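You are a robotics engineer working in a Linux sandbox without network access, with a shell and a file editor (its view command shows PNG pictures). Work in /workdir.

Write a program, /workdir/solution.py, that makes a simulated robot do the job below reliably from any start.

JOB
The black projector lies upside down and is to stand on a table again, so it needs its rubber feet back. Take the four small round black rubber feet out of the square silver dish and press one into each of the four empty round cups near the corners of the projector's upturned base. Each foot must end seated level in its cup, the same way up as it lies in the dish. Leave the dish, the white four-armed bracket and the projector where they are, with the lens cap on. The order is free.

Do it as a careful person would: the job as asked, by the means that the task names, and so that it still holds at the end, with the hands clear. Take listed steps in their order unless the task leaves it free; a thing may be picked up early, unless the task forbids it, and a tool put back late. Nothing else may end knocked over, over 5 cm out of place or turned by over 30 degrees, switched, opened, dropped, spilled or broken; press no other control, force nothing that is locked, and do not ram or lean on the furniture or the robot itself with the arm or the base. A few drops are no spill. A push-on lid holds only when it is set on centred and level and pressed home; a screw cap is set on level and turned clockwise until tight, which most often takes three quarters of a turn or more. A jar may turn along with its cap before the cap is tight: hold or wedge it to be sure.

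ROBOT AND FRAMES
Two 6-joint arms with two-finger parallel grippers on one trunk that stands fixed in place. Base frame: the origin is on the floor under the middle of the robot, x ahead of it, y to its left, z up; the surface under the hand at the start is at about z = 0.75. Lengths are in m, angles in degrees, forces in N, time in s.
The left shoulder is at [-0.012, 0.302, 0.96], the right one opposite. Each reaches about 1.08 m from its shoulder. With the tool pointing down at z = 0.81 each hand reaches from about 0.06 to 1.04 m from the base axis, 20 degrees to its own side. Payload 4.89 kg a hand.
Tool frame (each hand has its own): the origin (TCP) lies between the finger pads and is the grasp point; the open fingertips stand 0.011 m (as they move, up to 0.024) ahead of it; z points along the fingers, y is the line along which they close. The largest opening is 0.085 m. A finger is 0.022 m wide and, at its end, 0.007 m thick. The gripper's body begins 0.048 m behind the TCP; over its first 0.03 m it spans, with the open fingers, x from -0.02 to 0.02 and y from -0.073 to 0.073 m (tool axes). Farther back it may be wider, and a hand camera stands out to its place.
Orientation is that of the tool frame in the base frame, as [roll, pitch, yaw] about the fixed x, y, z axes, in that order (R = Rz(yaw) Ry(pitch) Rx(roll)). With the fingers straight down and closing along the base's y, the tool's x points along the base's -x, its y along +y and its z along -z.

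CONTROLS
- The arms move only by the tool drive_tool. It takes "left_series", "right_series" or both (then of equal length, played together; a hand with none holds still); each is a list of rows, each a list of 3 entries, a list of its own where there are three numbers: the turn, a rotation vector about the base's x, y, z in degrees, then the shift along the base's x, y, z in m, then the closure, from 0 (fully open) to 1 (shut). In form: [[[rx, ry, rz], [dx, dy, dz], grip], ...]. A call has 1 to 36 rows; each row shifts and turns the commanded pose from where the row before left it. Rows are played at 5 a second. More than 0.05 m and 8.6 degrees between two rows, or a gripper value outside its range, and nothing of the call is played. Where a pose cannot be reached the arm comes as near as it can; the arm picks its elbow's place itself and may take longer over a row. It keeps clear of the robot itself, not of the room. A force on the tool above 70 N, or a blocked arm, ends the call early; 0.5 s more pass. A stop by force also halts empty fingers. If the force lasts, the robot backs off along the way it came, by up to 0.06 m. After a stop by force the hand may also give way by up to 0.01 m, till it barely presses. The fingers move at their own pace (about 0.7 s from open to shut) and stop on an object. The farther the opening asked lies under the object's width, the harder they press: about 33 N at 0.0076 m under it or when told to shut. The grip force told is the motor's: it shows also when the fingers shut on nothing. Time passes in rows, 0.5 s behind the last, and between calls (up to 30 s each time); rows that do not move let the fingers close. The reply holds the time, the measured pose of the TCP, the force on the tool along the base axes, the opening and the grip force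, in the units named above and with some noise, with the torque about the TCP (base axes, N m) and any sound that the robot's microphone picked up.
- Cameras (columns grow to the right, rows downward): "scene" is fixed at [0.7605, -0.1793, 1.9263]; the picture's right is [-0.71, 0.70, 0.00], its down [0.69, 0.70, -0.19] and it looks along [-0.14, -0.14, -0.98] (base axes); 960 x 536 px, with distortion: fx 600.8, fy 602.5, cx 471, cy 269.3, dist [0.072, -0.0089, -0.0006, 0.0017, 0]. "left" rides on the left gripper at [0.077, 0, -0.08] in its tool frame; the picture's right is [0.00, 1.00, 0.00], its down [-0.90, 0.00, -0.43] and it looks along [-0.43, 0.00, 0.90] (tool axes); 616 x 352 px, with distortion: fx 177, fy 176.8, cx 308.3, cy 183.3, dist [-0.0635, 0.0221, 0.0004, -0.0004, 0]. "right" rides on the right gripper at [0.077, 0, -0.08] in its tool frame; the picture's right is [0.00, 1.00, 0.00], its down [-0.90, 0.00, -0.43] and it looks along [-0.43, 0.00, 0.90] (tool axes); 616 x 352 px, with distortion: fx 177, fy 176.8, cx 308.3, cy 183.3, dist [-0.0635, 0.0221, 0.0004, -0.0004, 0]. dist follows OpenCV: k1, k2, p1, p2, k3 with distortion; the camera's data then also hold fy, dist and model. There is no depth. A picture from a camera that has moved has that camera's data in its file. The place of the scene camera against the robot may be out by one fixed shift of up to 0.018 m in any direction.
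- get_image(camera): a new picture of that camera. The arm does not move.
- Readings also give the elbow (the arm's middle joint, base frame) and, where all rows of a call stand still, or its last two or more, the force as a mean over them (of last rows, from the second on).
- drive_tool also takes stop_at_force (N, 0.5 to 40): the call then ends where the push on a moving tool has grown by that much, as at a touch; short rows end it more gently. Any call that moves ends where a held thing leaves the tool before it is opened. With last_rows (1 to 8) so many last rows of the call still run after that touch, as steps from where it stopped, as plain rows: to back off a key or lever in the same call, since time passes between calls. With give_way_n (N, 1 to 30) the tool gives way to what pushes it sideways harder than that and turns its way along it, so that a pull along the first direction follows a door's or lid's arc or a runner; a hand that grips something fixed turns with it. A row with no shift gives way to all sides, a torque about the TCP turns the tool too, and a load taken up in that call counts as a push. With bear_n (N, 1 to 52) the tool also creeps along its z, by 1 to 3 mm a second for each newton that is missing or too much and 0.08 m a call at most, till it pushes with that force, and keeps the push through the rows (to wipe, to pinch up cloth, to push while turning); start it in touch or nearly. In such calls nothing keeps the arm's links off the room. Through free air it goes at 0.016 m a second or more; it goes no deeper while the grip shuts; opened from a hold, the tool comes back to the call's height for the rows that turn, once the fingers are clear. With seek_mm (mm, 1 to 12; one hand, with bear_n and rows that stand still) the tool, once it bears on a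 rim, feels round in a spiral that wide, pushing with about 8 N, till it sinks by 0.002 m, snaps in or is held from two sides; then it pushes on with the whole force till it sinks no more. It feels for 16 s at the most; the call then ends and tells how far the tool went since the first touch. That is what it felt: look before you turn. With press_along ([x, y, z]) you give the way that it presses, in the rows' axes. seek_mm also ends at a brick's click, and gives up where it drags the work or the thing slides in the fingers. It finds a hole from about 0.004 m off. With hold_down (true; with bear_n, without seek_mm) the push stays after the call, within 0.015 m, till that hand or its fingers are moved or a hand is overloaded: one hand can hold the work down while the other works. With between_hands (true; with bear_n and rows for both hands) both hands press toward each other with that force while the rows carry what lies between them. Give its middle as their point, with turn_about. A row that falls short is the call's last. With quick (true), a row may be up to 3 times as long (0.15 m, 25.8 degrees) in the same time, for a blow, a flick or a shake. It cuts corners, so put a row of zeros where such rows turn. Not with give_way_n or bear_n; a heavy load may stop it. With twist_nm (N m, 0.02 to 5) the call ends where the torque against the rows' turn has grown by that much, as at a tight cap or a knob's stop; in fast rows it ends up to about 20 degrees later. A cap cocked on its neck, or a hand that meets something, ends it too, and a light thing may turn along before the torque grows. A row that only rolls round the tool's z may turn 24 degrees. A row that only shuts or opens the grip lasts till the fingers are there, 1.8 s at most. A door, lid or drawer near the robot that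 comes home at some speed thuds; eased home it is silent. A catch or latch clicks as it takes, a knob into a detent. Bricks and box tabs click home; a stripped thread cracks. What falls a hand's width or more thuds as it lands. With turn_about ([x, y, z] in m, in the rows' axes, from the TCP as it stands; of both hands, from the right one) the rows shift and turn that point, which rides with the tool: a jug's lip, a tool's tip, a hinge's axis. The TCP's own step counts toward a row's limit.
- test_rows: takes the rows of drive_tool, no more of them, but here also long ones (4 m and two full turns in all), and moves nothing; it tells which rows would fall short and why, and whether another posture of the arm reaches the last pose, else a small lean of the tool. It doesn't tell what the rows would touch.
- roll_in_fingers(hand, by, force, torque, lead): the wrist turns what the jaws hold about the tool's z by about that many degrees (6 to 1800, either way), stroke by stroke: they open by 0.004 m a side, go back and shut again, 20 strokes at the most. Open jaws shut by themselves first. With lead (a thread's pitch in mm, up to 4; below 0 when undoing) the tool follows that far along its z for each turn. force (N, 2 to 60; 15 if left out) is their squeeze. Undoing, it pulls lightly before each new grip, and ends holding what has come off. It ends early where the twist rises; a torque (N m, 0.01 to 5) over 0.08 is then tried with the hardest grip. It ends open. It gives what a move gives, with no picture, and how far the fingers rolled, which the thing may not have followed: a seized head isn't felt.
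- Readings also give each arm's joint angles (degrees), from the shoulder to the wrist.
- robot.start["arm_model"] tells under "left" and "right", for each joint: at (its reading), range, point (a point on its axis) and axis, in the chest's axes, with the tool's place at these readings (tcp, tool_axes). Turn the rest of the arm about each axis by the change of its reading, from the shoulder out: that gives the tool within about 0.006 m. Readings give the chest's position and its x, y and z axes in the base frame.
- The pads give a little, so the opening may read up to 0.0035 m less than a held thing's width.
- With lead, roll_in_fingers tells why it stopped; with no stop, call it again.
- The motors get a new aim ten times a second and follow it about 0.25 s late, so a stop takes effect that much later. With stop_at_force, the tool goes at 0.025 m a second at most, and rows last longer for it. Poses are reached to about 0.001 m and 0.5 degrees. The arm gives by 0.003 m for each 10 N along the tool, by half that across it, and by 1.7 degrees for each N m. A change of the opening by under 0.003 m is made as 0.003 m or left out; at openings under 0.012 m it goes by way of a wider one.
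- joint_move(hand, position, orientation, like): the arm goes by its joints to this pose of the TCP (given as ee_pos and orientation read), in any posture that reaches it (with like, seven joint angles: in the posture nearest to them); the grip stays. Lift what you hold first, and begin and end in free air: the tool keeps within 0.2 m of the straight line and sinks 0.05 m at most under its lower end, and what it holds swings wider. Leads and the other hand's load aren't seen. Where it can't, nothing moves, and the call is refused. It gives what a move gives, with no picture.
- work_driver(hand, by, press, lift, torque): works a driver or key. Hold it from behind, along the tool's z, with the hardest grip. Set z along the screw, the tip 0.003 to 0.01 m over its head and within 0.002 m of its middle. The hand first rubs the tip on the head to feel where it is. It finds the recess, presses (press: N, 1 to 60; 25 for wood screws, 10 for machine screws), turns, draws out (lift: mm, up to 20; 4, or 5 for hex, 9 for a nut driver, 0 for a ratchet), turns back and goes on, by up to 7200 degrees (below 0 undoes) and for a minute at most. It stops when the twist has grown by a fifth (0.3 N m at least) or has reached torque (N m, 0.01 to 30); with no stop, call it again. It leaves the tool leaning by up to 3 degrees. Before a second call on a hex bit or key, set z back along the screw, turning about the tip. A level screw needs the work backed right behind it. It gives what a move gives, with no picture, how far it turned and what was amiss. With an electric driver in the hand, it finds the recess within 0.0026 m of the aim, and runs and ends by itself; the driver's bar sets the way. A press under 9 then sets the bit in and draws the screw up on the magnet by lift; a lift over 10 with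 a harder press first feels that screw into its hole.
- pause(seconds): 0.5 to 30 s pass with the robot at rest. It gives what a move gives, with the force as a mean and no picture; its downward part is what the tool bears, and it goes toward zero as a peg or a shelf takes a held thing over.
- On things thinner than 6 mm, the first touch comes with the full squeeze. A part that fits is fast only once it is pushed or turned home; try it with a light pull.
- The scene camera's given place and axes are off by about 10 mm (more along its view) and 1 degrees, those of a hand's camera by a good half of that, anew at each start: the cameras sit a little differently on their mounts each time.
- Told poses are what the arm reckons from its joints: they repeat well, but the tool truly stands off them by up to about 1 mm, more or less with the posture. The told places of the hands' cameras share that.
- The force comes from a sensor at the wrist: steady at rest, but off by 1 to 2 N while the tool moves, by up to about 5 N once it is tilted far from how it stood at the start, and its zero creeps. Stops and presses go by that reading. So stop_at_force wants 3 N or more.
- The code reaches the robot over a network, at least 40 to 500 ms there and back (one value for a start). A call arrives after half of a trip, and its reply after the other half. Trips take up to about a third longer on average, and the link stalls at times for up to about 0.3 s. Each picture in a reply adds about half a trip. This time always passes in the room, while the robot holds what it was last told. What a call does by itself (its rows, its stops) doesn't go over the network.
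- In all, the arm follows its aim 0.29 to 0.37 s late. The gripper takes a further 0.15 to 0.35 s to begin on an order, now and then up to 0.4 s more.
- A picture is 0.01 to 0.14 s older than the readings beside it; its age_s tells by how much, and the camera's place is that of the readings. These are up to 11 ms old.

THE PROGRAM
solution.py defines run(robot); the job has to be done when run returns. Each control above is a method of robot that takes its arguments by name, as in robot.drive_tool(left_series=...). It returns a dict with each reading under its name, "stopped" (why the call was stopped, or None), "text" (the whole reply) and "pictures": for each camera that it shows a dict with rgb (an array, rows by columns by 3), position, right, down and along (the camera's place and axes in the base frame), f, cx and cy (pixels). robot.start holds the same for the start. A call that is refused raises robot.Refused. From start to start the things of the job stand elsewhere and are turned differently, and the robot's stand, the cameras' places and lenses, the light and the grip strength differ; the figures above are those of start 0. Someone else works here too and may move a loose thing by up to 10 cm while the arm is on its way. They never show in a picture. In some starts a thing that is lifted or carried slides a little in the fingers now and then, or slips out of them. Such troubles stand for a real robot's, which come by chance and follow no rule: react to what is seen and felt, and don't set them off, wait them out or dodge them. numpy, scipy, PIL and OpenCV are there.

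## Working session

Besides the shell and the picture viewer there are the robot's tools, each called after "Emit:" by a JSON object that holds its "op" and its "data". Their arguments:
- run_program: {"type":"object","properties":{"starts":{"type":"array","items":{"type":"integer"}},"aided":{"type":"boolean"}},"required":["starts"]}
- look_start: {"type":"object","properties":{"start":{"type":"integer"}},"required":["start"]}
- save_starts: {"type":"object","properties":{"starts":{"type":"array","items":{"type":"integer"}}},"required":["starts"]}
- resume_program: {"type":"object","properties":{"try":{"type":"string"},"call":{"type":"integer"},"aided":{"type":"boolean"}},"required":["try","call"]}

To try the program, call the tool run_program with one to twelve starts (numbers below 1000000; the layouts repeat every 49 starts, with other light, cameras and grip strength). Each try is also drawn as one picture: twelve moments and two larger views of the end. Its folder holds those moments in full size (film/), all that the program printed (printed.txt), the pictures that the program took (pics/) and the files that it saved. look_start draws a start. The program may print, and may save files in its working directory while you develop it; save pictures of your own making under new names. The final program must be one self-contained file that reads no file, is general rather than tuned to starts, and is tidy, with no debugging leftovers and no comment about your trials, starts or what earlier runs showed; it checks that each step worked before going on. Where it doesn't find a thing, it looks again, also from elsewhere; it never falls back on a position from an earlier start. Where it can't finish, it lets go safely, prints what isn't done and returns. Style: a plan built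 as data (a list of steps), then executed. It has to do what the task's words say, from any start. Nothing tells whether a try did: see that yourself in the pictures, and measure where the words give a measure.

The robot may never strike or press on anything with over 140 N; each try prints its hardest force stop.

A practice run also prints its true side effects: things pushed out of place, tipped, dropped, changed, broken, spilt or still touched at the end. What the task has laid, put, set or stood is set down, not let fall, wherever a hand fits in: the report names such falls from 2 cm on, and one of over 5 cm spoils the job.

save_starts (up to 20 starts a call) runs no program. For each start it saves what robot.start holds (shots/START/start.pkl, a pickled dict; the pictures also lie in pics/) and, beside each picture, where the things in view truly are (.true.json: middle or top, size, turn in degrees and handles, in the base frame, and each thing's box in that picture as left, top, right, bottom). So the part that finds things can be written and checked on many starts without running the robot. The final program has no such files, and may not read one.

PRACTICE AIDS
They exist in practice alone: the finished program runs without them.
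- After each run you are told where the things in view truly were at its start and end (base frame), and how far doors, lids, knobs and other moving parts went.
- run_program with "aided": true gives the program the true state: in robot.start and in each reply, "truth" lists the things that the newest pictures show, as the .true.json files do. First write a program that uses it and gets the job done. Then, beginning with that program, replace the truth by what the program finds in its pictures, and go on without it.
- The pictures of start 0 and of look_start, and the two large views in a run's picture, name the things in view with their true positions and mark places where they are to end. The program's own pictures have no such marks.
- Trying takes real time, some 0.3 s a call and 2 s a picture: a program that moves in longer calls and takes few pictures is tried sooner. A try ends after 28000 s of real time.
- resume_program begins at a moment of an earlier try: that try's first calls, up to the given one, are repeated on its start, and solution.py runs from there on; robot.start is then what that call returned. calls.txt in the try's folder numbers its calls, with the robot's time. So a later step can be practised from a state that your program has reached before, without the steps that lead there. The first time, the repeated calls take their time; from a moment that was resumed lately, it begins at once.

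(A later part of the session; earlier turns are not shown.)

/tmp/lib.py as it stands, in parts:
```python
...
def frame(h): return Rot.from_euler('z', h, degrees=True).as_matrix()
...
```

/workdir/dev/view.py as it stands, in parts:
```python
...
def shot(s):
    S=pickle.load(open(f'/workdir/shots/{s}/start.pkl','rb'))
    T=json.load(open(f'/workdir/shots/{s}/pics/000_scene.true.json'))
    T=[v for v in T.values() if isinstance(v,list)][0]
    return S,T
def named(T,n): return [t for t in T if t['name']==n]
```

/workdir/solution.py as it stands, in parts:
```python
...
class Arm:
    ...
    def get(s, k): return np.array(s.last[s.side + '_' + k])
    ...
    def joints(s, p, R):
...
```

```bash
cd /workdir
cat > dev/p1_see.py <<'E'
"""Puts the four rubber feet from the silver dish into the cups of the upturned projector.

A foot is pinched with the lower corners of the fingertips while the tool leans, so that the hand
camera looks straight down on it and the far cups are within reach. Lengths are in m, angles in degrees.
"""
import itertools

import cv2
import numpy as np
from scipy.ndimage import gaussian_filter1d
from scipy.optimize import least_squares
from scipy.spatial.transform import Rotation

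UP = np.array([0.0, 0.0, 1.0])

# Heights in the base frame.
TABLE = 0.75
DISH_FLOOR = 0.7538
BASE = 0.8586
CUP_FLOOR = 0.865
CUP_RIM = 0.868
PROJECTOR_TOP = 0.87

# Sizes of the things.
FOOT_RADIUS = 0.005
FOOT_HEIGHT = 0.005
BRASS_RADIUS = 0.00345
DISH_HALF = 0.045

# The projector's base in its own axes: the cups, and the white stickers with their areas.
CUPS = {"lens side rear": (0.1145, 0.096), "lens side front": (0.1145, -0.0628),
        "vent side rear": (-0.1145, 0.096), "vent side front": (-0.1145, -0.0628)}
STICKERS = np.array([[0.0035, 0.051], [0.0055, 0.084], [0.0925, 0.102], [-0.0075, -0.072]])
STICKER_AREAS = np.array([5.6e-4, 1.3e-4, 1.3e-4, 2.4e-4])

# Colour weights under which the inside of a disc is higher than what is round it.
DARK = (-1 / 3, -1 / 3, -1 / 3)
BRASS = (0.8, 0.6, -0.4)


class Trouble(Exception):
    """A step did not work."""


def about_z(angle):
    return Rotation.from_euler("z", angle, degrees=True).as_matrix()


def at_height(point, z):
    return np.array([point[0], point[1], z])


def apart(a, b):
    return float(np.hypot(a[0] - b[0], a[1] - b[1]))


class Place:
    """Where a thing lies on the table and how it is turned."""

    def __init__(self, xy, yaw):
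        self.xy, self.yaw = np.array(xy[:2], float), float(yaw)
        self.axes = about_z(yaw)[:2, :2]

    def point(self, local, z):
        return at_height(self.xy + self.axes @ local, z)

    def local(self, points):
        return (np.asarray(points)[..., :2] - self.xy) @ self.axes


# ---------------------------------------------------------------- seeing

class View:
    """A picture with its camera; mount corrects the camera's place and axes."""

    def __init__(self, picture, mount=np.zeros(6)):
        self.picture = picture
        self.rgb = picture["rgb"].astype(np.float32)
        self.mounted(mount)

    def mounted(self, mount):
        axes = np.column_stack([self.picture[key] for key in ("right", "down", "along")])
        self.position = np.array(self.picture["position"]) + axes @ mount[:3]
        self.axes = axes @ Rotation.from_rotvec(mount[3:]).as_matrix()
        return self

    def project(self, points):
        camera = self.picture
        seen = (np.asarray(points, float) - self.position) @ self.axes
        x, y = np.moveaxis(seen[..., :2] / np.maximum(seen[..., 2:], 1e-3), -1, 0)
        k1, k2, p1, p2, k3 = camera["dist"]
        r2 = np.minimum(x * x + y * y, 5.0)
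        gain = 1 + r2 * (k1 + r2 * (k2 + r2 * k3))
        column = camera["f"] * (x * gain + 2 * p1 * x * y + p2 * (r2 + 2 * x * x)) + camera["cx"]
        row = camera["fy"] * (y * gain + p1 * (r2 + 2 * y * y) + 2 * p2 * x * y) + camera["cy"]
        return np.stack([column, row], -1)

    def sample(self, points):
        pixels = self.project(points).astype(np.float32)
        return cv2.remap(self.rgb, pixels[..., 0], pixels[..., 1], cv2.INTER_CUBIC)

    def from_above(self, centre, half, cell):
        """A map of the level plane through centre: the points of its cells and their colours."""
        steps = np.arange(-round(half / cell), round(half / cell) + 1) * cell
        points = np.stack(np.meshgrid(steps, steps, [0.0], indexing="ij"), -1)[:, :, 0] + centre
        return points, self.sample(points)


def disc(diameter):
    size = int(diameter) // 2 * 2 + 1
    return cv2.getStructuringElement(cv2.MORPH_ELLIPSE, (size, size))


def fit_circle(view, centre, radius, weights, span=0.002, fixed=False):
    """Fits the edge of a level disc. Gives its centre, its radius and the share of edge found."""
    angles = np.radians(np.arange(0, 360, 7.5))
    rays = np.column_stack([np.cos(angles), np.sin(angles), 0 * angles])
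    model = np.column_stack([rays[:, :2], np.ones(len(rays))])
    each, prior = np.arange(len(rays)), 30.0 if fixed else 0.01
    centre, size = np.array(centre, float), radius
    for reach in (span, span, 0.0012, 0.0012):
        along = size + np.arange(-reach, reach + 1e-9, 1e-4)
        profiles = view.sample(centre + rays[:, None] * along[:, None]) @ np.float32(weights)
        fall = -gaussian_filter1d(profiles, 3, axis=1, order=1, mode="nearest")
        peak = np.argmax(fall[:, 1:-1], 1) + 1
        before, top, after = (fall[each, peak + k] for k in (-1, 0, 1))
        between = 0.5 * (before - after) / np.minimum(before - 2 * top + after, -1e-9)
        edge = along[peak] + 1e-4 * np.clip(between, -1, 1)
        weight = strength = np.clip(top / max(np.percentile(top, 60), 1e-6), 0, 1) ** 2
        for _ in range(8):
            fit = np.linalg.solve(model.T @ (model * weight[:, None]) + np.diag([1e-6, 1e-6, prior]),
                                  model.T @ (weight * edge) + [0, 0, prior * radius])
            miss = edge - model @ fit
            weight = strength / (1 + (miss / 0.0003) ** 2)
        centre[:2] += fit[:2]
        size = fit[2]
    return centre, size, np.mean((np.abs(miss) < 0.0004) & (strength > 0.15))


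def white_spots(view, centre, half, cell):
    """Middles and areas of the white spots on dark ground at the height of the projector's base."""
    points, colours = view.from_above(at_height(centre, BASE), half, cell)
    white = cv2.GaussianBlur(np.clip(colours, 0, 255).min(2), (0, 0), 0.001 / cell)
    ground = cv2.morphologyEx(white, cv2.MORPH_OPEN, np.ones((int(0.026 / cell) | 1,) * 2, np.uint8))
    rise = white - ground
    mask = (rise > 35) & (white > 1.5 * ground) & (rise > 0.5 * cv2.dilate(rise, disc(0.02 / cell)))
    mask = cv2.morphologyEx(mask.astype(np.uint8), cv2.MORPH_OPEN, disc(0.004 / cell))
    _, _, stats, middles = cv2.connectedComponentsWithStats(mask, connectivity=4)
    areas = stats[1:, cv2.CC_STAT_AREA] * cell ** 2
    keep = (areas > 0.5 * STICKER_AREAS.min()) & (areas < 2 * STICKER_AREAS.max())
    return points[0, 0, :2] + middles[1:, ::-1][keep] * cell, areas[keep]


def fit_place(local, seen):
    a, b = local - local.mean(0), seen - seen.mean(0)
    yaw = np.degrees(np.arctan2(np.sum(a[:, 0] * b[:, 1] - a[:, 1] * b[:, 0]), np.sum(a * b)))
    return Place(seen.mean(0) - about_z(yaw)[:2, :2] @ local.mean(0), yaw)


def see_projector(view, centre, half, cell=0.001):
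    """The projector's place from at least three of its stickers, or None."""
    spots, areas = white_spots(view, centre, half, cell)
    alike = np.abs(np.log(areas / STICKER_AREAS[:, None])) < 0.65
    ground = np.array(list(itertools.product((-0.09, -0.06, 0.06), (-0.035, 0.0, 0.04, 0.075))))
    best, best_score = None, 0.0
    for i, j in itertools.combinations(range(len(STICKERS)), 2):
        length = apart(STICKERS[i], STICKERS[j])
        for a, b in itertools.product(np.flatnonzero(alike[i]), np.flatnonzero(alike[j])):
            if abs(apart(spots[a], spots[b]) - length) > 0.003 + 0.05 * length:
                continue
            place = fit_place(STICKERS[[i, j]], spots[[a, b]])
            gaps = np.linalg.norm(place.local(spots) - STICKERS[:, None], axis=2) + ~alike
            found = gaps.min(1) < 0.008
            if found.sum() < 3:
                continue
            seen = spots[gaps.argmin(1)[found]]
            place = fit_place(STICKERS[found], seen)
            miss = np.linalg.norm(place.local(seen) - STICKERS[found], axis=1).max()
            dark, light = (np.median(view.sample([[place.point(p, BASE) for p in where]]).max(2))
                           for where in (ground, STICKERS[found]))
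            score = found.sum() - miss / 0.01
            if miss < 0.0018 * found.sum() - 0.001 and dark < 0.65 * light and score > best_score:
                best, best_score = place, score
    return best


def see_dish(view, centre, half, cell=0.002):
    """The place of the bright square that is most like the dish, and how much it stands out."""
    points, colours = view.from_above(at_height(centre, DISH_FLOOR + 0.003), half + 0.07, cell)
    white = np.log(np.clip(colours, 0, 255).min(2) + 20)
    white = cv2.morphologyEx(white, cv2.MORPH_CLOSE, disc(0.016 / cell))
    steps = np.arange(-round(0.08 / cell), round(0.08 / cell) + 1) * cell
    offsets = np.stack(np.meshgrid(steps, steps, indexing="ij"), -1)
    within = np.abs(points - points.mean((0, 1))).max(2) <= half
    best, best_score = None, -np.inf
    for yaw in range(0, 90, 6):
        local = Place((0, 0), yaw).local(offsets)
        inside, outside = [], []
        for x, y in (local @ about_z(turn)[:2, :2] for turn in (0, 90, 180, 270)) and \
                (np.moveaxis(local @ about_z(turn)[:2, :2], -1, 0) for turn in (0, 90, 180, 270)):
            for means, patch in ((inside, (np.minimum(x, y) > 0.018) & (np.maximum(x, y) < 0.042)),
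                                 (outside, (np.abs(x - 0.053) < 0.006) & (np.abs(y) < 0.04))):
                means.append(cv2.filter2D(white, -1, np.float32(patch / patch.sum())))
        score = (np.min(inside, 0) + np.mean(inside, 0) - np.max(outside, 0) - np.mean(outside, 0)) / 2
        peak = np.unravel_index(np.argmax(np.where(within, score, -np.inf)), score.shape)
        if score[peak] > best_score:
            best, best_score = Place(points[peak], yaw), float(score[peak])
    return best, best_score
E
python3 - <<'E'
import re
p='/workdir/dev/p1_see.py'; s=open(p).read()
s=s.replace("""        for x, y in (local @ about_z(turn)[:2, :2] for turn in (0, 90, 180, 270)) and \\
                (np.moveaxis(local @ about_z(turn)[:2, :2], -1, 0) for turn in (0, 90, 180, 270)):
""","""        for turn in (0, 90, 180, 270):
            x, y = np.moveaxis(Place((0, 0), yaw + turn).local(offsets), -1, 0)
""").replace("        local = Place((0, 0), yaw).local(offsets)\n","")
open(p,'w').write(s)
E
cat > dev/t_scene.py <<'E'
import sys,time; sys.path[:0]=['/workdir/dev']
from p1_see import *; from view import *
for s in range(40):
    S,T=shot(s); pr=named(T,'projector')[0]; d=named(T,'screw dish')[0]
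    v=View(S['pictures']['scene']); t=time.time()
    P=see_projector(v,(0.75,0),0.65,0.0015); t1=time.time()
    D,sc=see_dish(v,(0.6,0),0.42)
    print(s, None if P is None else (np.round((P.xy-pr['centre'][:2])*1000),round((P.yaw-pr['yaw']+180)%360-180,1)), np.round((D.xy-d['centre'][:2])*1000),D.yaw,round(sc,2),'%.1f %.1f'%(t1-t,time.time()-t1))
E
python3 dev/t_scene.py
```

```text
0 (array([  9., -20.]), -1.2) [ 16. -24.] 0.0 0.57 0.2 1.5
1 (array([ 8., 10.]), -0.3) [ 6. 18.] 0.0 0.77 0.1 1.5
2 (array([19.,  8.]), 0.4) [26.  8.] 0.0 0.68 0.2 1.5
3 (array([  8., -23.]), -0.9) [ 14. -24.] 0.0 0.61 0.1 1.5
4 (array([-18.,  -7.]), -0.4) [-20.  -8.] 0.0 0.9 0.1 1.4
5 (array([-47.,  -0.]), 0.9) [-50.  -2.] 0.0 0.78 0.1 1.4
6 (array([14., 11.]), 0.1) [18. 14.] 0.0 0.77 0.1 1.5
7 (array([ 38., -31.]), 0.4) [ 38. -22.] 0.0 0.61 0.1 1.5
8 (array([ 5., -6.]), 0.2) [ 6. -6.] 0.0 0.86 0.1 1.5
9 (array([-16.,  16.]), 1.6) [-8. 18.] 0.0 0.71 0.1 1.5
10 (array([2., 5.]), -0.6) [ 6. 12.] 0.0 0.72 0.1 1.5
11 (array([ -4., -17.]), 0.4) [  2. -16.] 0.0 0.64 0.1 1.5
12 (array([-3., 29.]), -0.2) [-6. 36.] 0.0 0.65 0.1 1.5
13 (array([-20.,  16.]), 0.1) [-16.  20.] 0.0 0.71 0.1 1.5
14 (array([26.,  4.]), 0.3) [28. 10.] 0.0 0.65 0.2 1.5
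15 (array([-25.,   5.]), 0.3) [-24.  10.] 0.0 0.73 0.1 1.5
16 (array([11., -4.]), 0.4) [ 10. -14.] 0.0 0.61 0.1 1.4
17 (array([-26., -17.]), 0.9) [-30. -18.] 0.0 0.66 0.1 1.5
18 (array([ 4., 10.]), 0.6) [ 8. 10.] 0.0 0.63 0.1 1.4
19 (array([  2., -19.]), 0.9) [  2. -22.] 0.0 0.67 0.1 1.4
20 (array([13.,  1.]), 0.5) [12.  4.] 0.0 0.65 0.1 1.4
21 (array([-4.,  7.]), 0.7) [4. 4.] 0.0 0.73 0.1 1.4
22 (array([ -4., -24.]), 0.1) [ -8. -22.] 0.0 0.59 0.1 1.4
23 (array([ -6., -10.]), -0.5) [-6. -6.] 0.0 0.71 0.1 1.4
24 (array([ -7., -17.]), 0.4) [ -2. -16.] 0.0 0.73 0.1 1.4
25 (array([14., 14.]), 0.5) [14. 14.] 0.0 0.66 0.1 1.4
26 (array([  2., -23.]), 2.1) [  6. -22.] 0.0 0.57 0.1 1.5
27 (array([15., -6.]), 1.3) [ 26. -12.] 0.0 0.72 0.1 1.5
28 (array([ 4., 23.]), 0.6) [ 6. 22.] 0.0 0.63 0.1 1.4
29 (array([12., 19.]), -0.1) [12. 20.] 0.0 0.7 0.1 1.4
30 (array([15.,  1.]), -0.3) [14. -2.] 0.0 0.77 0.1 1.4
31 (array([-0., 11.]), -0.1) [-2. 12.] 0.0 0.7 0.1 1.4
32 (array([-22.,  -7.]), -0.1) [-24.  -4.] 0.0 0.69 0.1 1.4
33 (array([2., 5.]), 0.9) [0. 2.] 0.0 0.79 0.1 1.4
34 (array([-2., -8.]), 0.8) [  2. -14.] 6.0 0.74 0.1 1.4
35 (array([10., 32.]), -0.4) [14. 36.] 0.0 0.62 0.1 1.4
36 (array([-9., 22.]), -0.6) [-12.  20.] 0.0 0.83 0.1 1.4
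37 (array([-29., -12.]), 0.1) [-34. -14.] 0.0 0.9 0.1 1.4
38 (array([ 10., -21.]), 0.5) [ 12. -26.] 0.0 0.66 0.1 1.5
39 (array([-9., 11.]), 1.3) [-6. 10.] 6.0 0.46 0.1 1.5
```

```bash
cd /workdir; cat >> dev/p1_see.py <<'E'


def see_feet(view, dish):
    """Centres of the feet that lie dark side up in the dish."""
    cell = 0.0005
    points, colours = view.from_above(dish.point((0, 0), DISH_FLOOR + FOOT_HEIGHT / 2), 0.075, cell)
    light = np.log(np.clip(colours, 0, 255).mean(2) + 20)
    depth = cv2.GaussianBlur(cv2.morphologyEx(light, cv2.MORPH_BLACKHAT, disc(0.016 / cell)), (0, 0), 0.002 / cell)
    peaks = (depth == cv2.dilate(depth, disc(0.009 / cell))) & (depth > 0.3)
    feet = []
    for guess in points[peaks & (np.abs(dish.local(points)).max(2) < DISH_HALF + 0.003)]:
        centre, radius, share = fit_circle(view, guess, FOOT_RADIUS, DARK)
        if share > 0.7 and abs(radius / FOOT_RADIUS - 1) < 0.22 and all(apart(centre, f) > 0.007 for f in feet):
            feet.append(centre)
    return feet
E
cat > dev/p2_arm.py <<'E'


# ---------------------------------------------------------------- moving

CORNER = np.array([-0.011, 0.0, 0.0239])  # the fingertips' lower edge, in the tool frame
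LEAN = 40.0
CLEAR_HEIGHT = 0.895
OPEN, AJAR, PINCH, SHUT = 0.78, 0.82, 0.93, 1.0
TOUCH_FORCE = 3.5

# Balls that cover the hand and its camera: x, y, z in the tool frame, and radius.
HAND = np.array([[0, side * y, z, radius] for side in (-1, 1) for y, z, radius in (
    (0.010, 0.012, 0.014), (0.02, -0.01, 0.016), (0.04, -0.025, 0.02), (0.053, -0.055, 0.022), (0.05, -0.075, 0.024))]
    + [[0, 0, z, 0.045] for z in (-0.09, -0.14, -0.19)] + [[0.077, 0, -0.09, 0.035], [0.045, 0, -0.12, 0.03]])
# The projector's case and lens in its own axes: middle and half sizes.
PROJECTOR_BOXES = (((0.0, 0.0), (0.16, 0.141)), ((0.082, -0.11), (0.046, 0.053)))


def attitude(heading, tilt):
    """Tool axes for fingers that point down and, by tilt, toward heading; the camera is on top."""
    ahead, tilt = about_z(heading)[:, 0], np.radians(tilt)
    z = np.sin(tilt) * ahead - np.cos(tilt) * UP
    x = np.cos(tilt) * ahead + np.sin(tilt) * UP
    return np.column_stack([x, np.cross(z, x), z])


class Arm:
    """One arm. Its pose is the place of the fingertips' lower edge, a heading and a tilt.

    Swing is the heading counted from the line out of the arm's base, toward the robot's middle.
    """

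    def __init__(self, robot, side):
        self.robot, self.side = robot, side
        self.sign = 1 if side == "right" else -1
        self.base = np.add(robot.start["chest position"], robot.start["arm_model"][side]["point"][0])
        self.reply, self.grip = robot.start, OPEN
        self.mount, self.calibrated, self.parked = np.zeros(6), False, False
        self.take_measured_pose()

    def reading(self, name):
        return np.array(self.reply[f"{self.side}_{name}"])

    def measured_axes(self):
        return Rotation.from_euler("xyz", self.reading("orientation"), degrees=True).as_matrix()

    def measured(self):
        return self.reading("ee_pos") + self.measured_axes() @ CORNER

    def take_measured_pose(self):
        self.point, self.axes = self.measured(), self.measured_axes()
        self.heading = np.degrees(np.arctan2(self.axes[1, 1], self.axes[0, 1])) + 90
        self.tilt = np.degrees(np.arctan2(self.axes[:, 2] @ about_z(self.heading)[:, 0], -self.axes[2, 2]))

    def bearing(self, point):
        return np.degrees(np.arctan2(point[1] - self.base[1], point[0] - self.base[0]))

    def heading_at(self, point, swing):
        return self.bearing(point) + self.sign * swing

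    def swing_at(self, point, heading):
        return (self.sign * (heading - self.bearing(point)) + 30) % 360 - 30

    def posture(self, point, heading, tilt):
        """Elbow, wrist and roll angles at a pose, and the centres of the three wrist joints."""
        axes = attitude(heading, tilt)
        along = axes[:, 2]
        outer = point - axes @ CORNER - 0.242 * along - self.base
        turn = np.arctan2(outer[1], outer[0]) - self.sign * np.arcsin(min(1, 0.134 / np.hypot(*outer[:2])))
        across = np.array([-np.sin(turn), np.cos(turn), 0.0])
        link = np.cross(along, across)
        link /= np.linalg.norm(link)
        middle = outer - 0.1 * link
        inner = middle - self.sign * 0.134 * across
        elbow = np.arccos(np.clip((inner @ inner - 0.425 ** 2 - 0.392 ** 2) / (2 * 0.425 * 0.392), -1, 1))
        wrist = np.arccos(self.sign * along @ across)
        roll = self.sign * np.arctan2(np.cross(-link, axes[:, 0]) @ along, -link @ axes[:, 0])
        return np.degrees([elbow, wrist, roll]), self.base + np.array([outer, middle, inner])

    def strain(self, point, heading, tilt=LEAN):
        """Near 0 for an easy pose, over 1 for one at the end of the arm's reach."""
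        (elbow, wrist, roll), _ = self.posture(point, heading, tilt)
        return max(((90 - elbow) / 75) ** 3, ((elbow - 90) / 62) ** 3, ((wrist - 90) / 70) ** 4,
                   2.0 * (not -120 < roll < 171))

    def clearance(self, point, heading, tilt, projector):
        """How far the hand and the wrist stay from the projector."""
        axes = attitude(heading, tilt)
        centres = np.vstack([point + (HAND[:, :3] - CORNER) @ axes.T, self.posture(point, heading, tilt)[1]])
        radii = np.append(HAND[:, 3], [0.06] * 3)
        gaps = []
        for middle, half in PROJECTOR_BOXES:
            out = np.column_stack([np.abs(projector.local(centres) - middle) - half, centres[:, 2] - PROJECTOR_TOP])
            gaps.append(np.linalg.norm(np.maximum(out, 0), axis=1) - radii)
        return float(np.min(gaps))

    def move(self, point=None, heading=None, tilt=None, grip=None, pace=0.04, rest=1, feel=False, yields=False):
        """Goes straight to a pose. With feel it stops at a touch and tells whether there was one."""
        start, axes = self.point, self.axes
        point = start if point is None else np.array(point, float)
        heading = self.heading if heading is None else heading
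        tilt = self.tilt if tilt is None else tilt
        self.grip = self.grip if grip is None else grip
        swings = self.swing_at(start, self.heading), self.swing_at(point, heading)
        turn = np.hypot(abs(swings[1] - swings[0]) + abs(self.bearing(point) - self.bearing(start)), tilt - self.tilt)
        count = int(np.ceil(max(1, np.linalg.norm(point - start) / pace - 1e-6, turn / min(6.0, 200 * pace))))
        rows, tcp = [], start - axes @ CORNER
        for part in np.arange(1, count + 1) / count:
            there = start + part * (point - start)
            turned = attitude(self.heading_at(there, swings[0] + part * (swings[1] - swings[0])),
                              self.tilt + part * (tilt - self.tilt))
            rows.append([Rotation.from_matrix(turned @ axes.T).as_rotvec(degrees=True).tolist(),
                         (there - turned @ CORNER - tcp).tolist(), self.grip])
            tcp, axes = there - turned @ CORNER, turned
        rows += [[[0, 0, 0], [0, 0, 0], self.grip]] * rest
        options = {"stop_at_force": TOUCH_FORCE} if feel else {}
        for first in range(0, len(rows), 36):
            self.reply = self.robot.drive_tool(**{f"{self.side}_series": rows[first:first + 36]}, **options)
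            if self.reply["stopped"]:
                break
        self.point, self.axes, self.heading, self.tilt, self.parked = point, axes, heading, tilt, False
        stopped = self.reply["stopped"]
        if feel and stopped and "asked" in stopped:
            way = (point - start) / np.linalg.norm(point - start)
            self.point = start + way * ((self.measured() - start) @ way)
            return True
        if stopped or (not yields and np.linalg.norm(self.measured() - point) > 0.008):
            dbg('STOP', stopped, mm(self.measured() - point), [k for k in self.reply if 'reach' in k])  #dbg
            self.take_measured_pose()
            raise Trouble(f"the {self.side} arm stopped: {stopped or 'it fell short of its aim'}")
        return False

    def shift(self, ahead=0.0, aside=0.0, up=0.0, **options):
        return self.move(self.point + about_z(self.heading) @ [ahead, aside, up], **options)

    def rise(self, height=CLEAR_HEIGHT, **options):
        if self.point[2] < height - 0.001:
            self.move(at_height(self.point, height), rest=0, **options)

    def travel(self, point, heading, tilt=LEAN, pace=0.04):
        """Goes to a pose by way of a height that clears everything on the table."""
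        self.rise(pace=pace)
        if point[2] < CLEAR_HEIGHT:
            self.move(at_height(point, CLEAR_HEIGHT), heading, tilt, pace=pace, rest=0)
        self.move(point, heading, tilt, pace=pace)

    def settle(self, goal, within=0.0004):
        """Comes down on a point again and again until the hand really stands there."""
        aim = np.array(goal, float)
        for gain in (1.0, 0.6, 0.6, 0.6, 0.6, 0.6):
            self.move(aim + 0.003 * UP, rest=0)
            self.move(aim)
            miss = goal - self.measured()
            if np.abs(miss).max() < within:
                return
            aim = aim + gain * miss
        dbg('  unsettled', mm(miss))  #dbg

    def touch(self, depth):
        """Feels its way down. Gives the point of the touch."""
        if not self.shift(up=-depth, pace=0.001, rest=0, feel=True):
            raise Trouble("nothing was under the fingers")
        return self.measured()

    def look(self):
        return View(self.robot.get_image(camera=self.side)["pictures"][self.side], self.mount)

    def holds_foot(self):
        return self.grip >= PINCH and 0.0075 < self.reading("width") < 0.012

    def park(self):
        if not self.parked:
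            rest = np.array([0.42, -0.6 * self.sign, 1.12])
            self.rise(1.0)
            self.move(rest, self.heading_at(rest, 150), 0.0)
            self.parked = True
E
cat > dev/p3_job.py <<'E'


# ---------------------------------------------------------------- the job

SWINGS = (12, 20, 30, 45, 60, 80)
PRESS_FORCE = 45.0


class Job:
    """What is known of the room, and the steps of the work."""

    def __init__(self, robot):
        self.robot = robot
        self.arms = [Arm(robot, "right"), Arm(robot, "left")]
        self.arm = None
        self.dish = self.projector = None
        self.held = None
        self.cup_centre = None
        self.seated = set()

    # Finding things

    def scene(self):
        return View(self.robot.get_image(camera="scene")["pictures"]["scene"])

    def survey(self):
        for arm in self.arms:
            arm.park()
        view = self.scene()
        self.projector = see_projector(view, (0.75, 0.0), 0.65, 0.0015)
        self.dish, score = see_dish(view, (0.6, 0.0), 0.42)
        if self.projector is None or score < 0.3:
            raise Trouble("the dish or the projector is not in sight")

    def overview(self):
        arm = self.arm
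        middle = self.dish.point((0, 0), 1.0)
        heading = arm.heading_at(middle, 20)
        arm.travel(middle - 0.02 * about_z(heading)[:, 0], heading)
        view = arm.look()
        dish, score = see_dish(view, self.dish.xy, 0.16)
        projector = see_projector(view, self.projector.xy, 0.3)
        dbg('overview', round(score, 2), tdish(dish), tproj(projector))  #dbg
        if score < 0.3:
            raise Trouble("the dish is not in sight")
        self.dish = dish
        if projector is None:
            self.find_projector()
        else:
            self.projector = projector

    def find_projector(self, pace=0.04):
        arm = self.arm
        for back, height in ((0.11, 0.94), (0.15, 1.0), (0.2, 1.05)):
            middle = self.projector.point((0, 0.02), height)
            heading = arm.heading_at(middle, 15)
            arm.travel(middle - back * about_z(heading)[:, 0], heading, pace=pace)
            projector = see_projector(arm.look(), self.projector.xy, 0.3)
            dbg('projector', tproj(projector))  #dbg
            if projector is not None:
                self.projector = projector
                return
        raise Trouble("the projector is not in sight")

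    # Choosing arm and heading

    def heading_for_cup(self, arm, cup):
        centre = self.projector.point(CUPS[cup], CUP_RIM)
        options = []
        for swing in SWINGS:
            heading = arm.heading_at(centre, swing)
            strain = max(arm.strain(centre + about_z(heading) @ offset, heading)
                         for offset in ([0.004, 0, -0.03], [0.004, 0, 0.03], [-0.05, 0, 0.03]))
            options.append((strain + swing / 400, heading))
        return min(options)

    def heading_for_dish(self, arm, point):
        options = []
        for swing in SWINGS:
            heading = arm.heading_at(point, swing)
            poses = [point + about_z(heading) @ offset for offset in ([0, 0, 0], [-0.045, 0, 0.015])]
            room = min(arm.clearance(p, heading, LEAN, self.projector) for p in poses)
            strain = max(arm.strain(p, heading) for p in poses)
            options.append((strain + abs(swing - 20) / 400 + max(0.0, 0.03 - room) / 0.025, heading))
        return min(options)

    def share_out(self, cups):
        """Which arm does which cup."""
        at_dish = {arm: self.heading_for_dish(arm, self.dish.point((0, 0), DISH_FLOOR))[0] for arm in self.arms}
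        at_cup = {(arm, cup): self.heading_for_cup(arm, cup)[0] for arm in self.arms for cup in cups}

        def cost(choice):
            each = [max(at_dish[arm], at_cup[arm, cup]) for arm, cup in zip(choice, cups)]
            return sum(c + 10 * (c > 1) for c in each) + 0.4 * len(set(choice) - {self.arm})
        choice = min(itertools.product(self.arms, repeat=len(cups)), key=cost)
        dbg('share', [(a.side, round(at_dish[a], 2), round(at_cup[a, c], 2)) for a, c in zip(choice, cups)])  #dbg
        return dict(zip(cups, choice))

    def use(self, arm):
        for other in self.arms:
            if other is not arm:
                other.park()
        self.arm = arm

    def look_from_near(self, target, heading, tilt, offset):
        arm = self.arm
        point = at_height(target, DISH_FLOOR) + about_z(heading) @ offset
        while point[2] < CLEAR_HEIGHT and arm.clearance(point, heading, tilt, self.projector) < 0.015:
            point[2] += 0.01
        way = [(arm.point + part * (point - arm.point), arm.heading + part * (heading - arm.heading),
                arm.tilt + part * (tilt - arm.tilt)) for part in np.linspace(0, 1, 12)]
        if min(arm.clearance(*pose, self.projector) for pose in way) > 0.012:
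            arm.move(point, heading, tilt)
        else:
            arm.travel(point, heading, tilt)
        return arm.look()

    # The steps

    def calibrate(self, arm):
        """Finds how the hand camera really sits, from views of the feet in the dish."""
        self.use(arm)
        self.overview()
        middle = self.dish.point((0, 0), DISH_FLOOR)
        sightings, feet, mount = [], None, np.zeros(6)
        for swing, tilt, offset in ((20, 40, (-0.05, 0, 0.08)), (20, 40, (-0.055, 0, 0.025)), (20, 40, (-0.09, 0.03, 0.03)),
                                    (50, 40, (-0.055, -0.03, 0.025)), (50, 15, (-0.045, 0, 0.025)),
                                    (90, 15, (-0.045, 0, 0.03)), (20, 15, (-0.045, 0, 0.025))):
            view = self.look_from_near(middle, arm.heading_at(middle, swing), tilt, offset).mounted(mount)
            dish, score = see_dish(view, self.dish.xy, 0.03)
            seen = see_feet(view, dish) if score > 0.2 else []
            dbg('  cal', round(score, 2), tdish(dish), len(seen), round(arm.point[2], 3))  #dbg
            if not seen:
                continue
            if feet is None:
                feet = np.array(seen)
            shifts = [s - f for s in seen for f in feet if apart(s, f) < 0.016]
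            for centre in seen:
                gaps = np.linalg.norm(feet + (np.median(shifts, 0) if shifts else 0) - centre, axis=1)
                if gaps.min() < 0.005:
                    sightings.append((view, gaps.argmin(), view.project(centre)))

            def misses(x):
                spots = x[6:].reshape(-1, 3)
                return np.concatenate([v.mounted(x[:6]).project(spots[k]) - pixel for v, k, pixel in sightings]
                                      + [x[:3] * 30, x[3:6] * 15, (spots[:, 2] - DISH_FLOOR - FOOT_HEIGHT / 2) * 150])
            fit = least_squares(misses, np.append(mount, feet), x_scale=0.001, loss="soft_l1", f_scale=0.4)
            mount, feet = fit.x[:6], fit.x[6:].reshape(-1, 3)
        if len({id(view) for view, _, _ in sightings}) < 5:
            raise Trouble("too few views of the feet to check the camera")
        rms = fit.fun[:2 * len(sightings)].std()
        dbg('calibrated', arm.side, len(sightings), round(rms, 2), mm(mount[:3]), np.degrees(mount[3:]).round(2), [tfoot(f) for f in feet])  #dbg
        if rms > 0.5:
            raise Trouble("the views of the feet disagree")
        arm.mount, arm.calibrated = mount, True

    def fetch(self, cup):
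        """Takes a foot out of the dish."""
        self.use(self.share_out([c for c in CUPS if c not in self.seated])[cup])
        arm = self.arm
        if not arm.calibrated:
            self.calibrate(arm)
        arm.move(grip=OPEN)
        self.overview()
        middle = self.dish.point((0, 0), DISH_FLOOR)
        view = self.look_from_near(middle, self.heading_for_dish(arm, middle)[1], LEAN, (-0.045, 0, 0.03))
        self.dish, score = see_dish(view, self.dish.xy, 0.03)
        feet = see_feet(view, self.dish) if score > 0.2 else []
        if not feet:
            raise Trouble("no foot is in the dish")
        (cost, heading), foot = min(((self.heading_for_dish(arm, at_height(f, DISH_FLOOR)), f) for f in feet), key=lambda o: o[0])
        view = self.look_from_near(foot, heading, LEAN, (-0.025, 0, 0.014))
        foot, radius, share = fit_circle(view, foot, FOOT_RADIUS, DARK, span=0.003)
        dbg('foot', len(feet), tfoot(foot), mm(radius), round(share, 2), 'cost', round(cost, 2))  #dbg
        if share < 0.7:
            raise Trouble("the foot is not where it was")
        axes = about_z(heading)
        goal = foot + 0.0003 * axes[:, 0]
        arm.move(at_height(goal, DISH_FLOOR + 0.014), rest=0)
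        arm.move(at_height(goal, DISH_FLOOR + 0.008))
        floor = arm.touch(0.013)[2]
        if abs(floor - DISH_FLOOR) > 0.003:
            raise Trouble("the fingers met something above the dish's floor")
        arm.settle(at_height(goal, floor + 0.0012))
        arm.move(grip=PINCH, rest=2)
        offset = foot - arm.measured()
        dbg('grip floor', mm(floor - DISH_FLOOR), 'up', mm(arm.measured()[2] - floor), 'foot at', mm(axes.T @ offset), arm.reading('width'), arm.reading('gripper_force'))  #dbg
        if not arm.holds_foot():
            raise Trouble("the fingers missed the foot")
        arm.shift(up=0.012, pace=0.006)
        centre, radius, share = fit_circle(arm.look(), arm.measured() + offset, FOOT_RADIUS, DARK, span=0.003, fixed=True)
        self.held = axes.T @ (centre - arm.measured())
        dbg('held', mm(self.held), round(share, 2), 'true', theld(arm))  #dbg
        if not arm.holds_foot():
            raise Trouble("the foot stayed in the dish")

    def insert(self, cup):
        """Carries the foot to its cup and lets it go there."""
        arm = self.arm
        self.find_projector(pace=0.025)
        centre = self.projector.point(CUPS[cup], CUP_FLOOR)
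        cost, heading = self.heading_for_cup(arm, cup)
        axes = about_z(heading)
        sights = []
        for n, offset in enumerate(([-0.05, 0, 0.013], [-0.03, 0.02, 0.013], [-0.027, -0.01, 0.013])):
            if n == 0:
                arm.travel(centre + axes @ offset, heading, pace=0.025)
            else:
                arm.move(centre + axes @ offset, pace=0.02)
            seen, radius, share = fit_circle(arm.look(), centre, BRASS_RADIUS, BRASS, span=0.0028)
            dbg('  cup', tcup(seen), 'vs stickers', mm(self.projector.local(seen) - CUPS[cup]), mm(radius), round(share, 2), 'held', theld(arm))  #dbg
            if share > 0.75 and abs(radius - BRASS_RADIUS) < 0.0005:
                sights.append(seen)
        if sights:
            centre = np.median(sights, 0)
        self.cup_centre = centre
        arm.move(self.beside(cup, CUP_RIM + 0.008), pace=0.02, rest=0)
        arm.move(self.beside(cup, BASE + 0.006), pace=0.01)
        level = arm.touch(0.011)[2]
        dbg('  level', mm(level - BASE), theld(arm, True))  #dbg
        rim = level + CUP_RIM - BASE
        arm.rise(rim + 0.005)
        for ahead, aside in ((0, 0), (1, 0), (-1, 0), (0, 1), (0, -1), (2, 0), (-2, 0), (0, 0)):
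            goal = centre + axes @ [0.0011 * ahead - self.held[0], 0.0009 * aside, 0]
            arm.settle(at_height(goal, rim + 0.002))
            got = arm.touch(0.008)
            dbg('  try', ahead, aside, mm(axes.T @ (got - goal))[:2], 'sunk', mm(rim - got[2]), theld(arm, True))  #dbg
            if not arm.holds_foot():
                raise Trouble("the foot is gone from the fingers")
            if rim - got[2] > 0.0007:
                break
        arm.move(grip=AJAR, rest=2)
        arm.shift(up=0.012, pace=0.006)

    def beside(self, cup, z):
        x, y = CUPS[cup]
        return self.projector.point((x - 0.004 * np.sign(x), y - 0.028 * np.sign(y)), z)

    def press(self, cup):
        """Presses the foot home and checks how it sits."""
        arm, centre = self.arm, self.cup_centre
        arm.move(grip=SHUT)
        arm.shift(ahead=-0.025)  #dbg
        arm.look(); dbg('  released', tseat(centre))  #dbg
        arm.move(at_height(centre, CUP_RIM + 0.012))  #dbg
        arm.settle(at_height(centre, CUP_RIM + 0.007), within=0.0006)
        first = arm.touch(0.011)
        top, idle = arm.point, arm.reading("ft_force")[2]
        force = 0.0
        for _ in range(6):
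            if force > PRESS_FORCE - 3 or top[2] - arm.point[2] > 0.04:
                break
            arm.shift(up=-max(0.0015, min(0.01, (PRESS_FORCE - force) / 3300)), pace=0.003, rest=2, yields=True)
            force = arm.reading("ft_force")[2] - idle + 2
        dbg('  pressed', round(force, 1), mm(arm.measured() - centre), arm.reading('ft_force'))  #dbg
        arm.move(top + 0.006 * UP, pace=0.01)
        arm.settle(at_height(centre, CUP_RIM + 0.005), within=0.0006)
        top = arm.touch(0.011)[2]
        arm.rise(CUP_RIM + 0.008)
        arm.move(self.beside(cup, CUP_RIM + 0.008), rest=0)
        arm.move(self.beside(cup, BASE + 0.005))
        level = arm.touch(0.011)[2]
        arm.rise(CUP_RIM + 0.01)
        arm.move(at_height(centre, CUP_RIM + 0.01) - 0.027 * about_z(arm.heading)[:, 0])
        arm.look()
        dbg('  height', mm(first[2] - level), mm(top - level), 'level', mm(level - BASE), tseat(centre))  #dbg
        self.seated.add(cup)


def run(robot):
    job = Job(robot)
    job.survey()
    shares = job.share_out(list(CUPS))
    for arm in job.arms[::-1]:
        if arm in shares.values():
            job.calibrate(arm)
    for cup in sorted(CUPS, key=lambda c: shares[c] is not job.arm):
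        try:
            dbg('==', cup, job.arm.reply['clock'])
            job.fetch(cup)
            job.insert(cup)
            job.press(cup)
        except Trouble as trouble:
            dbg('TROUBLE', trouble)
            job.arm.look(); job.scene(); dbg(tall())
            job.arm.rise(0.95); job.arm.look(); dbg(tall())
    for arm in job.arms:
        arm.park()
E
cat > dev/hook.py <<'E'


# ---- development only
import pickle, sys
np.set_printoptions(precision=4, suppress=True, linewidth=200)
LOG, TRUE = [], {'now': [], 'all': {}}
def dbg(*a): print(*a); LOG.append(('say', ' '.join(map(str, a))))
def mm(v): return (np.asarray(v) * 1000).round(1)
def _named(n): return [t for t in TRUE['now'] if n in t['name']]
def _near(n, p, key='centre'):
    T = _named(n)
    return min(T, key=lambda t: np.linalg.norm(np.array(t[key]) - p)) if T else None
def tdish(d):
    t = TRUE['all'].get('screw dish')
    return None if not t or d is None else (mm(d.xy - t['centre'][:2]).tolist(), d.yaw)
def tproj(d):
    t = TRUE['all'].get('projector')
    return d and (t and (mm(d.xy - t['centre'][:2]).tolist(), round((d.yaw - t['yaw'] + 180) % 360 - 180, 1)) or 'found')
def tfoot(p):
    t = _near('rubber foot', p); return t and mm(p - t['centre']).tolist()
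def tcup(p):
    t = _near('foot cup', p, 'top'); return t and mm(p - t['top'])[:2].tolist()
def theld(arm, fresh=False):
    if fresh and TRUE['all']: arm.look()
    t = _near('rubber foot', arm.measured())
    return t and (mm(about_z(arm.heading).T @ (t['centre'] - arm.measured())).tolist(), t['tilt'])
def tseat(p):
    t, c = _near('rubber foot', p), _near('foot cup', p, 'top')
    return t and c and (mm(np.array(t['centre']) - c['top']).tolist(), t['tilt'])
def tall(): return [(t['centre'], t['tilt']) for t in _named('rubber foot')]
class Spy:
    def __init__(s, r): s._r = r; s.last = r.start; s._note(r.start)
    def __getattr__(s, k): return getattr(s._r, k)
    def _note(s, L):
        if 'truth' in L:
            TRUE['now'] = L['truth']; TRUE['all'].update({t['name']: t for t in L['truth']})
    def drive_tool(s, **k):
        s.last = s._r.drive_tool(**k)
        heard = [x for x in s.last if 'sound' in x or 'heard' in x or 'microphone' in x]
        if heard: dbg('SOUND', [(x, s.last[x]) for x in heard], s.last['clock'])
        return s.last
    def get_image(s, camera):
        L = s._r.get_image(camera=camera); s._note(L)
        f = sys._getframe(1); names = []
        while f and len(names) < 4: names.append(f.f_code.co_name); f = f.f_back
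        arm = sys._getframe(1).f_locals.get('self')
        if 'theld' not in names:
            LOG.append(('pic', dict(where=names, cam=camera, pic=L['pictures'][camera], truth=L.get('truth'), mount=getattr(arm, 'mount', np.zeros(6)),
                                    point=arm.measured() if hasattr(arm, 'measured') else None, heading=getattr(arm, 'heading', None), tilt=getattr(arm, 'tilt', None), grip=getattr(arm, 'grip', None), clock=s.last.get('clock'))))
        return L
_run = run
def run(robot):
    try: _run(Spy(robot))
    finally: pickle.dump(LOG, open('log.pkl', 'wb'))
E
cat > dev/build.sh <<'E'
#!/bin/bash
# build.sh dev | final
cd /workdir/dev
if [ "$1" = final ]; then cat p1_see.py p2_arm.py p3_job.py | grep -v '#dbg$' > ../solution.py
else cat p1_see.py p2_arm.py p3_job.py hook.py > ../solution.py; fi
cat p1_see.py p2_arm.py p3_job.py hook.py > /tmp/sol.py
python3 -m py_compile ../solution.py && wc -l ../solution.py
E
chmod +x dev/build.sh; dev/build.sh dev
cat > dev/t_plan.py <<'E'
import sys; sys.path[:0]=['/tmp','/workdir/dev']
from sol import *; from view import shot,named
for s in range(40):
    S,T=shot(s); pr=named(T,'projector')[0]; d=named(T,'screw dish')[0]
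    class R: start=S
    j=Job(R); j.projector=Place(pr['centre'],pr['yaw']); j.dish=Place(d['centre'],0)
    print(s,end=' '); j.share_out(list(CUPS))
E
python3 dev/t_plan.py | sed 's/np.float64//g'
```

```text
740 ../solution.py
0 share [('left', (0.11), (0.36)), ('left', (0.11), (0.03)), ('left', (0.11), (1.76)), ('left', (0.11), (0.16))]
1 share [('left', (0.41), (0.17)), ('right', (0.2), (0.08)), ('right', (0.2), (0.08)), ('right', (0.2), (0.04))]
2 share [('right', (0.21), (0.23)), ('left', (0.15), (0.12)), ('left', (0.15), (0.1)), ('left', (0.15), (0.04))]
3 share [('right', (0.18), (0.05)), ('right', (0.18), (0.07)), ('right', (0.18), (0.16)), ('right', (0.18), (0.03))]
4 share [('left', (0.15), (0.24)), ('left', (0.15), (0.03)), ('left', (0.15), (1.76)), ('left', (0.15), (0.06))]
5 share [('left', (0.21), (0.21)), ('left', (0.21), (0.03)), ('left', (0.21), (0.04)), ('left', (0.21), (0.08))]
6 share [('right', (0.21), (0.37)), ('right', (0.21), (0.03)), ('left', (0.06), (0.2)), ('left', (0.06), (0.03))]
7 share [('left', (0.34), (0.26)), ('right', (0.21), (0.2)), ('right', (0.21), (0.03)), ('right', (0.21), (0.06))]
8 share [('right', (0.27), (0.04)), ('right', (0.27), (0.09)), ('right', (0.27), (0.12)), ('right', (0.27), (0.04))]
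9 share [('right', (0.2), (0.46)), ('right', (0.2), (0.64)), ('right', (0.2), (0.04)), ('right', (0.2), (0.04))]
10 share [('left', (0.15), (0.21)), ('left', (0.15), (0.03)), ('left', (0.15), (0.03)), ('left', (0.15), (0.12))]
11 share [('left', (0.15), (0.22)), ('left', (0.15), (0.04)), ('left', (0.15), (0.03)), ('left', (0.15), (0.12))]
12 share [('left', (0.51), (0.03)), ('right', (0.15), (0.06)), ('right', (0.15), (0.16)), ('right', (0.15), (0.03))]
13 share [('left', (0.55), (0.11)), ('right', (0.2), (0.11)), ('right', (0.2), (0.07)), ('right', (0.2), (0.04))]
14 share [('left', (1.28), (0.13)), ('right', (0.15), (0.11)), ('right', (0.15), (0.05)), ('right', (0.15), (0.05))]
15 share [('left', (0.19), (0.21)), ('left', (0.19), (0.1)), ('left', (0.19), (0.06)), ('left', (0.19), (0.11))]
16 share [('left', (0.11), (0.05)), ('left', (0.11), (0.05)), ('left', (0.11), (1.14)), ('left', (0.11), (0.08))]
17 share [('right', (0.2), (0.8)), ('right', (0.2), (0.04)), ('right', (0.2), (0.51)), ('right', (0.2), (0.03))]
18 share [('left', (0.15), (0.93)), ('left', (0.15), (0.53)), ('left', (0.15), (0.03)), ('left', (0.15), (0.04))]
19 share [('left', (0.15), (0.78)), ('left', (0.15), (0.14)), ('left', (0.15), (0.03)), ('left', (0.15), (0.06))]
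20 share [('left', (0.18), (0.03)), ('left', (0.18), (0.07)), ('left', (0.18), (0.63)), ('left', (0.18), (0.11))]
21 share [('left', (0.15), (0.19)), ('left', (0.15), (0.03)), ('left', (0.15), (0.03)), ('left', (0.15), (0.11))]
22 share [('right', (0.23), (0.37)), ('right', (0.23), (0.04)), ('right', (0.23), (0.04)), ('right', (0.23), (0.07))]
23 share [('left', (0.19), (0.23)), ('left', (0.19), (0.21)), ('left', (0.19), (0.06)), ('left', (0.19), (0.07))]
24 share [('right', (0.15), (0.51)), ('left', (0.06), (0.04)), ('right', (0.15), (1.76)), ('left', (0.06), (0.04))]
25 share [('left', (0.27), (0.13)), ('left', (0.27), (0.04)), ('left', (0.27), (0.14)), ('left', (0.27), (0.04))]
26 share [('right', (0.15), (0.58)), ('right', (0.15), (0.04)), ('right', (0.15), (0.18)), ('right', (0.15), (0.03))]
27 share [('left', (0.15), (0.31)), ('left', (0.15), (0.03)), ('left', (0.15), (0.91)), ('left', (0.15), (0.04))]
28 share [('left', (0.86), (0.21)), ('right', (0.21), (0.09)), ('right', (0.21), (0.08)), ('right', (0.21), (0.04))]
29 share [('left', (0.15), (0.09)), ('left', (0.15), (0.05)), ('left', (0.15), (0.18)), ('left', (0.15), (0.03))]
30 share [('right', (0.21), (0.88)), ('right', (0.21), (0.14)), ('right', (0.21), (0.03)), ('right', (0.21), (0.06))]
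31 share [('right', (0.17), (0.86)), ('right', (0.17), (0.05)), ('right', (0.17), (0.08)), ('right', (0.17), (0.04))]
32 share [('left', (0.28), (0.07)), ('left', (0.28), (0.09)), ('left', (0.28), (0.15)), ('left', (0.28), (0.12))]
33 share [('right', (0.21), (0.61)), ('left', (0.15), (0.2)), ('left', (0.15), (0.07)), ('left', (0.15), (0.04))]
34 share [('right', (0.23), (0.09)), ('right', (0.23), (0.05)), ('right', (0.23), (0.23)), ('right', (0.23), (0.03))]
35 share [('left', (0.1), (0.65)), ('left', (0.1), (0.92)), ('left', (0.1), (0.04)), ('left', (0.1), (0.03))]
36 share [('right', (0.15), (1.76)), ('right', (0.15), (1.42)), ('right', (0.15), (0.03)), ('right', (0.15), (0.03))]
37 share [('right', (0.15), (0.57)), ('right', (0.15), (0.04)), ('right', (0.15), (1.76)), ('right', (0.15), (0.35))]
38 share [('left', (0.1), (0.3)), ('left', (0.1), (0.03)), ('left', (0.1), (0.18)), ('left', (0.1), (0.03))]
39 share [('right', (0.17), (0.18)), ('right', (0.17), (0.03)), ('right', (0.17), (0.04)), ('right', (0.17), (0.09))]
```

```bash
cd /workdir; cat > /tmp/t.py <<'E'
import sys; sys.path[:0]=['/tmp','/workdir/dev']
from sol import *; from view import shot,named
for s in (0,4,16,18,24,27,35,36,37):
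    S,T=shot(s); pr=named(T,'projector')[0]; d=named(T,'screw dish')[0]
    class R: start=S
    j=Job(R); P=Place(pr['centre'],pr['yaw'])
    for c in CUPS:
        p=P.point(CUPS[c],CUP_RIM)
        a=min(j.arms,key=lambda a:apart(p,a.base))
        if apart(p,a.base)>0.98 or apart(p,a.base)<0.5:
            print(s,p,a.side,round(apart(p,a.base),3),[a.posture(p,a.heading_at(p,sw),t)[0].round().tolist() for t,sw in ((40,12),(45,12),(50,12),(55,12),(50,20))])
E
python3 /tmp/t.py
```

```text
0 [ 0.5379 -0.4717  0.868 ] right 0.481 [[149.0, 64.0, 145.0], [152.0, 60.0, 145.0], [155.0, 56.0, 145.0], [157.0, 51.0, 146.0], [153.0, 49.0, 133.0]]
0 [ 0.5131 -0.3149  0.868 ] right 0.465 [[152.0, 63.0, 143.0], [155.0, 59.0, 143.0], [157.0, 54.0, 143.0], [159.0, 50.0, 143.0], [156.0, 48.0, 131.0]]
4 [ 0.5294 -0.4538  0.868 ] right 0.471 [[151.0, 64.0, 144.0], [154.0, 59.0, 144.0], [156.0, 55.0, 144.0], [158.0, 50.0, 144.0], [155.0, 48.0, 132.0]]
4 [ 0.4856 -0.3012  0.868 ] right 0.442 [[155.0, 62.0, 141.0], [158.0, 57.0, 140.0], [161.0, 52.0, 139.0], [164.0, 47.0, 139.0], [160.0, 46.0, 126.0]]
16 [ 0.5072 -0.3769  0.868 ] right 0.449 [[154.0, 62.0, 142.0], [157.0, 58.0, 141.0], [160.0, 53.0, 140.0], [162.0, 48.0, 140.0], [159.0, 47.0, 128.0]]
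16 [ 0.5128 -0.2182  0.868 ] right 0.495 [[147.0, 65.0, 146.0], [150.0, 61.0, 146.0], [152.0, 57.0, 147.0], [154.0, 53.0, 148.0], [151.0, 50.0, 135.0]]
18 [1.0676 0.1376 0.868 ] left 1.046 [[23.0, 76.0, 162.0], [31.0, 74.0, 163.0], [36.0, 72.0, 164.0], [39.0, 70.0, 166.0], [33.0, 65.0, 157.0]]
18 [ 0.9955 -0.0039  0.868 ] right 1.024 [[36.0, 75.0, 162.0], [41.0, 74.0, 163.0], [45.0, 72.0, 164.0], [48.0, 70.0, 165.0], [43.0, 65.0, 157.0]]
24 [ 1.013  -0.0414  0.868 ] right 1.026 [[35.0, 75.0, 162.0], [40.0, 74.0, 163.0], [45.0, 72.0, 164.0], [47.0, 70.0, 165.0], [42.0, 65.0, 157.0]]
24 [1.0914 0.1738 0.868 ] left 1.06 [[8.0, 76.0, 162.0], [22.0, 74.0, 163.0], [29.0, 72.0, 164.0], [33.0, 71.0, 166.0], [25.0, 65.0, 157.0]]
27 [1.0566 0.1032 0.868 ] left 1.046 [[23.0, 76.0, 162.0], [31.0, 74.0, 163.0], [36.0, 72.0, 164.0], [40.0, 70.0, 166.0], [34.0, 65.0, 157.0]]
35 [1.0831 0.2639 0.868 ] left 1.035 [[30.0, 75.0, 162.0], [37.0, 74.0, 163.0], [41.0, 72.0, 164.0], [44.0, 70.0, 165.0], [39.0, 65.0, 157.0]]
35 [1.0583 0.1071 0.868 ] left 1.046 [[23.0, 76.0, 162.0], [31.0, 74.0, 163.0], [36.0, 72.0, 164.0], [40.0, 70.0, 166.0], [33.0, 65.0, 157.0]]
36 [0.4904 0.2996 0.868 ] left 0.447 [[154.0, 62.0, 141.0], [158.0, 58.0, 141.0], [160.0, 53.0, 140.0], [163.0, 47.0, 140.0], [159.0, 46.0, 127.0]]
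37 [ 1.0465 -0.1239  0.868 ] right 1.03 [[33.0, 75.0, 162.0], [39.0, 74.0, 163.0], [43.0, 72.0, 164.0], [46.0, 70.0, 165.0], [41.0, 65.0, 157.0]]
37 [1.0704 0.1038 0.868 ] left 1.059 [[11.0, 76.0, 162.0], [23.0, 74.0, 163.0], [30.0, 72.0, 164.0], [34.0, 71.0, 166.0], [26.0, 65.0, 157.0]]
```

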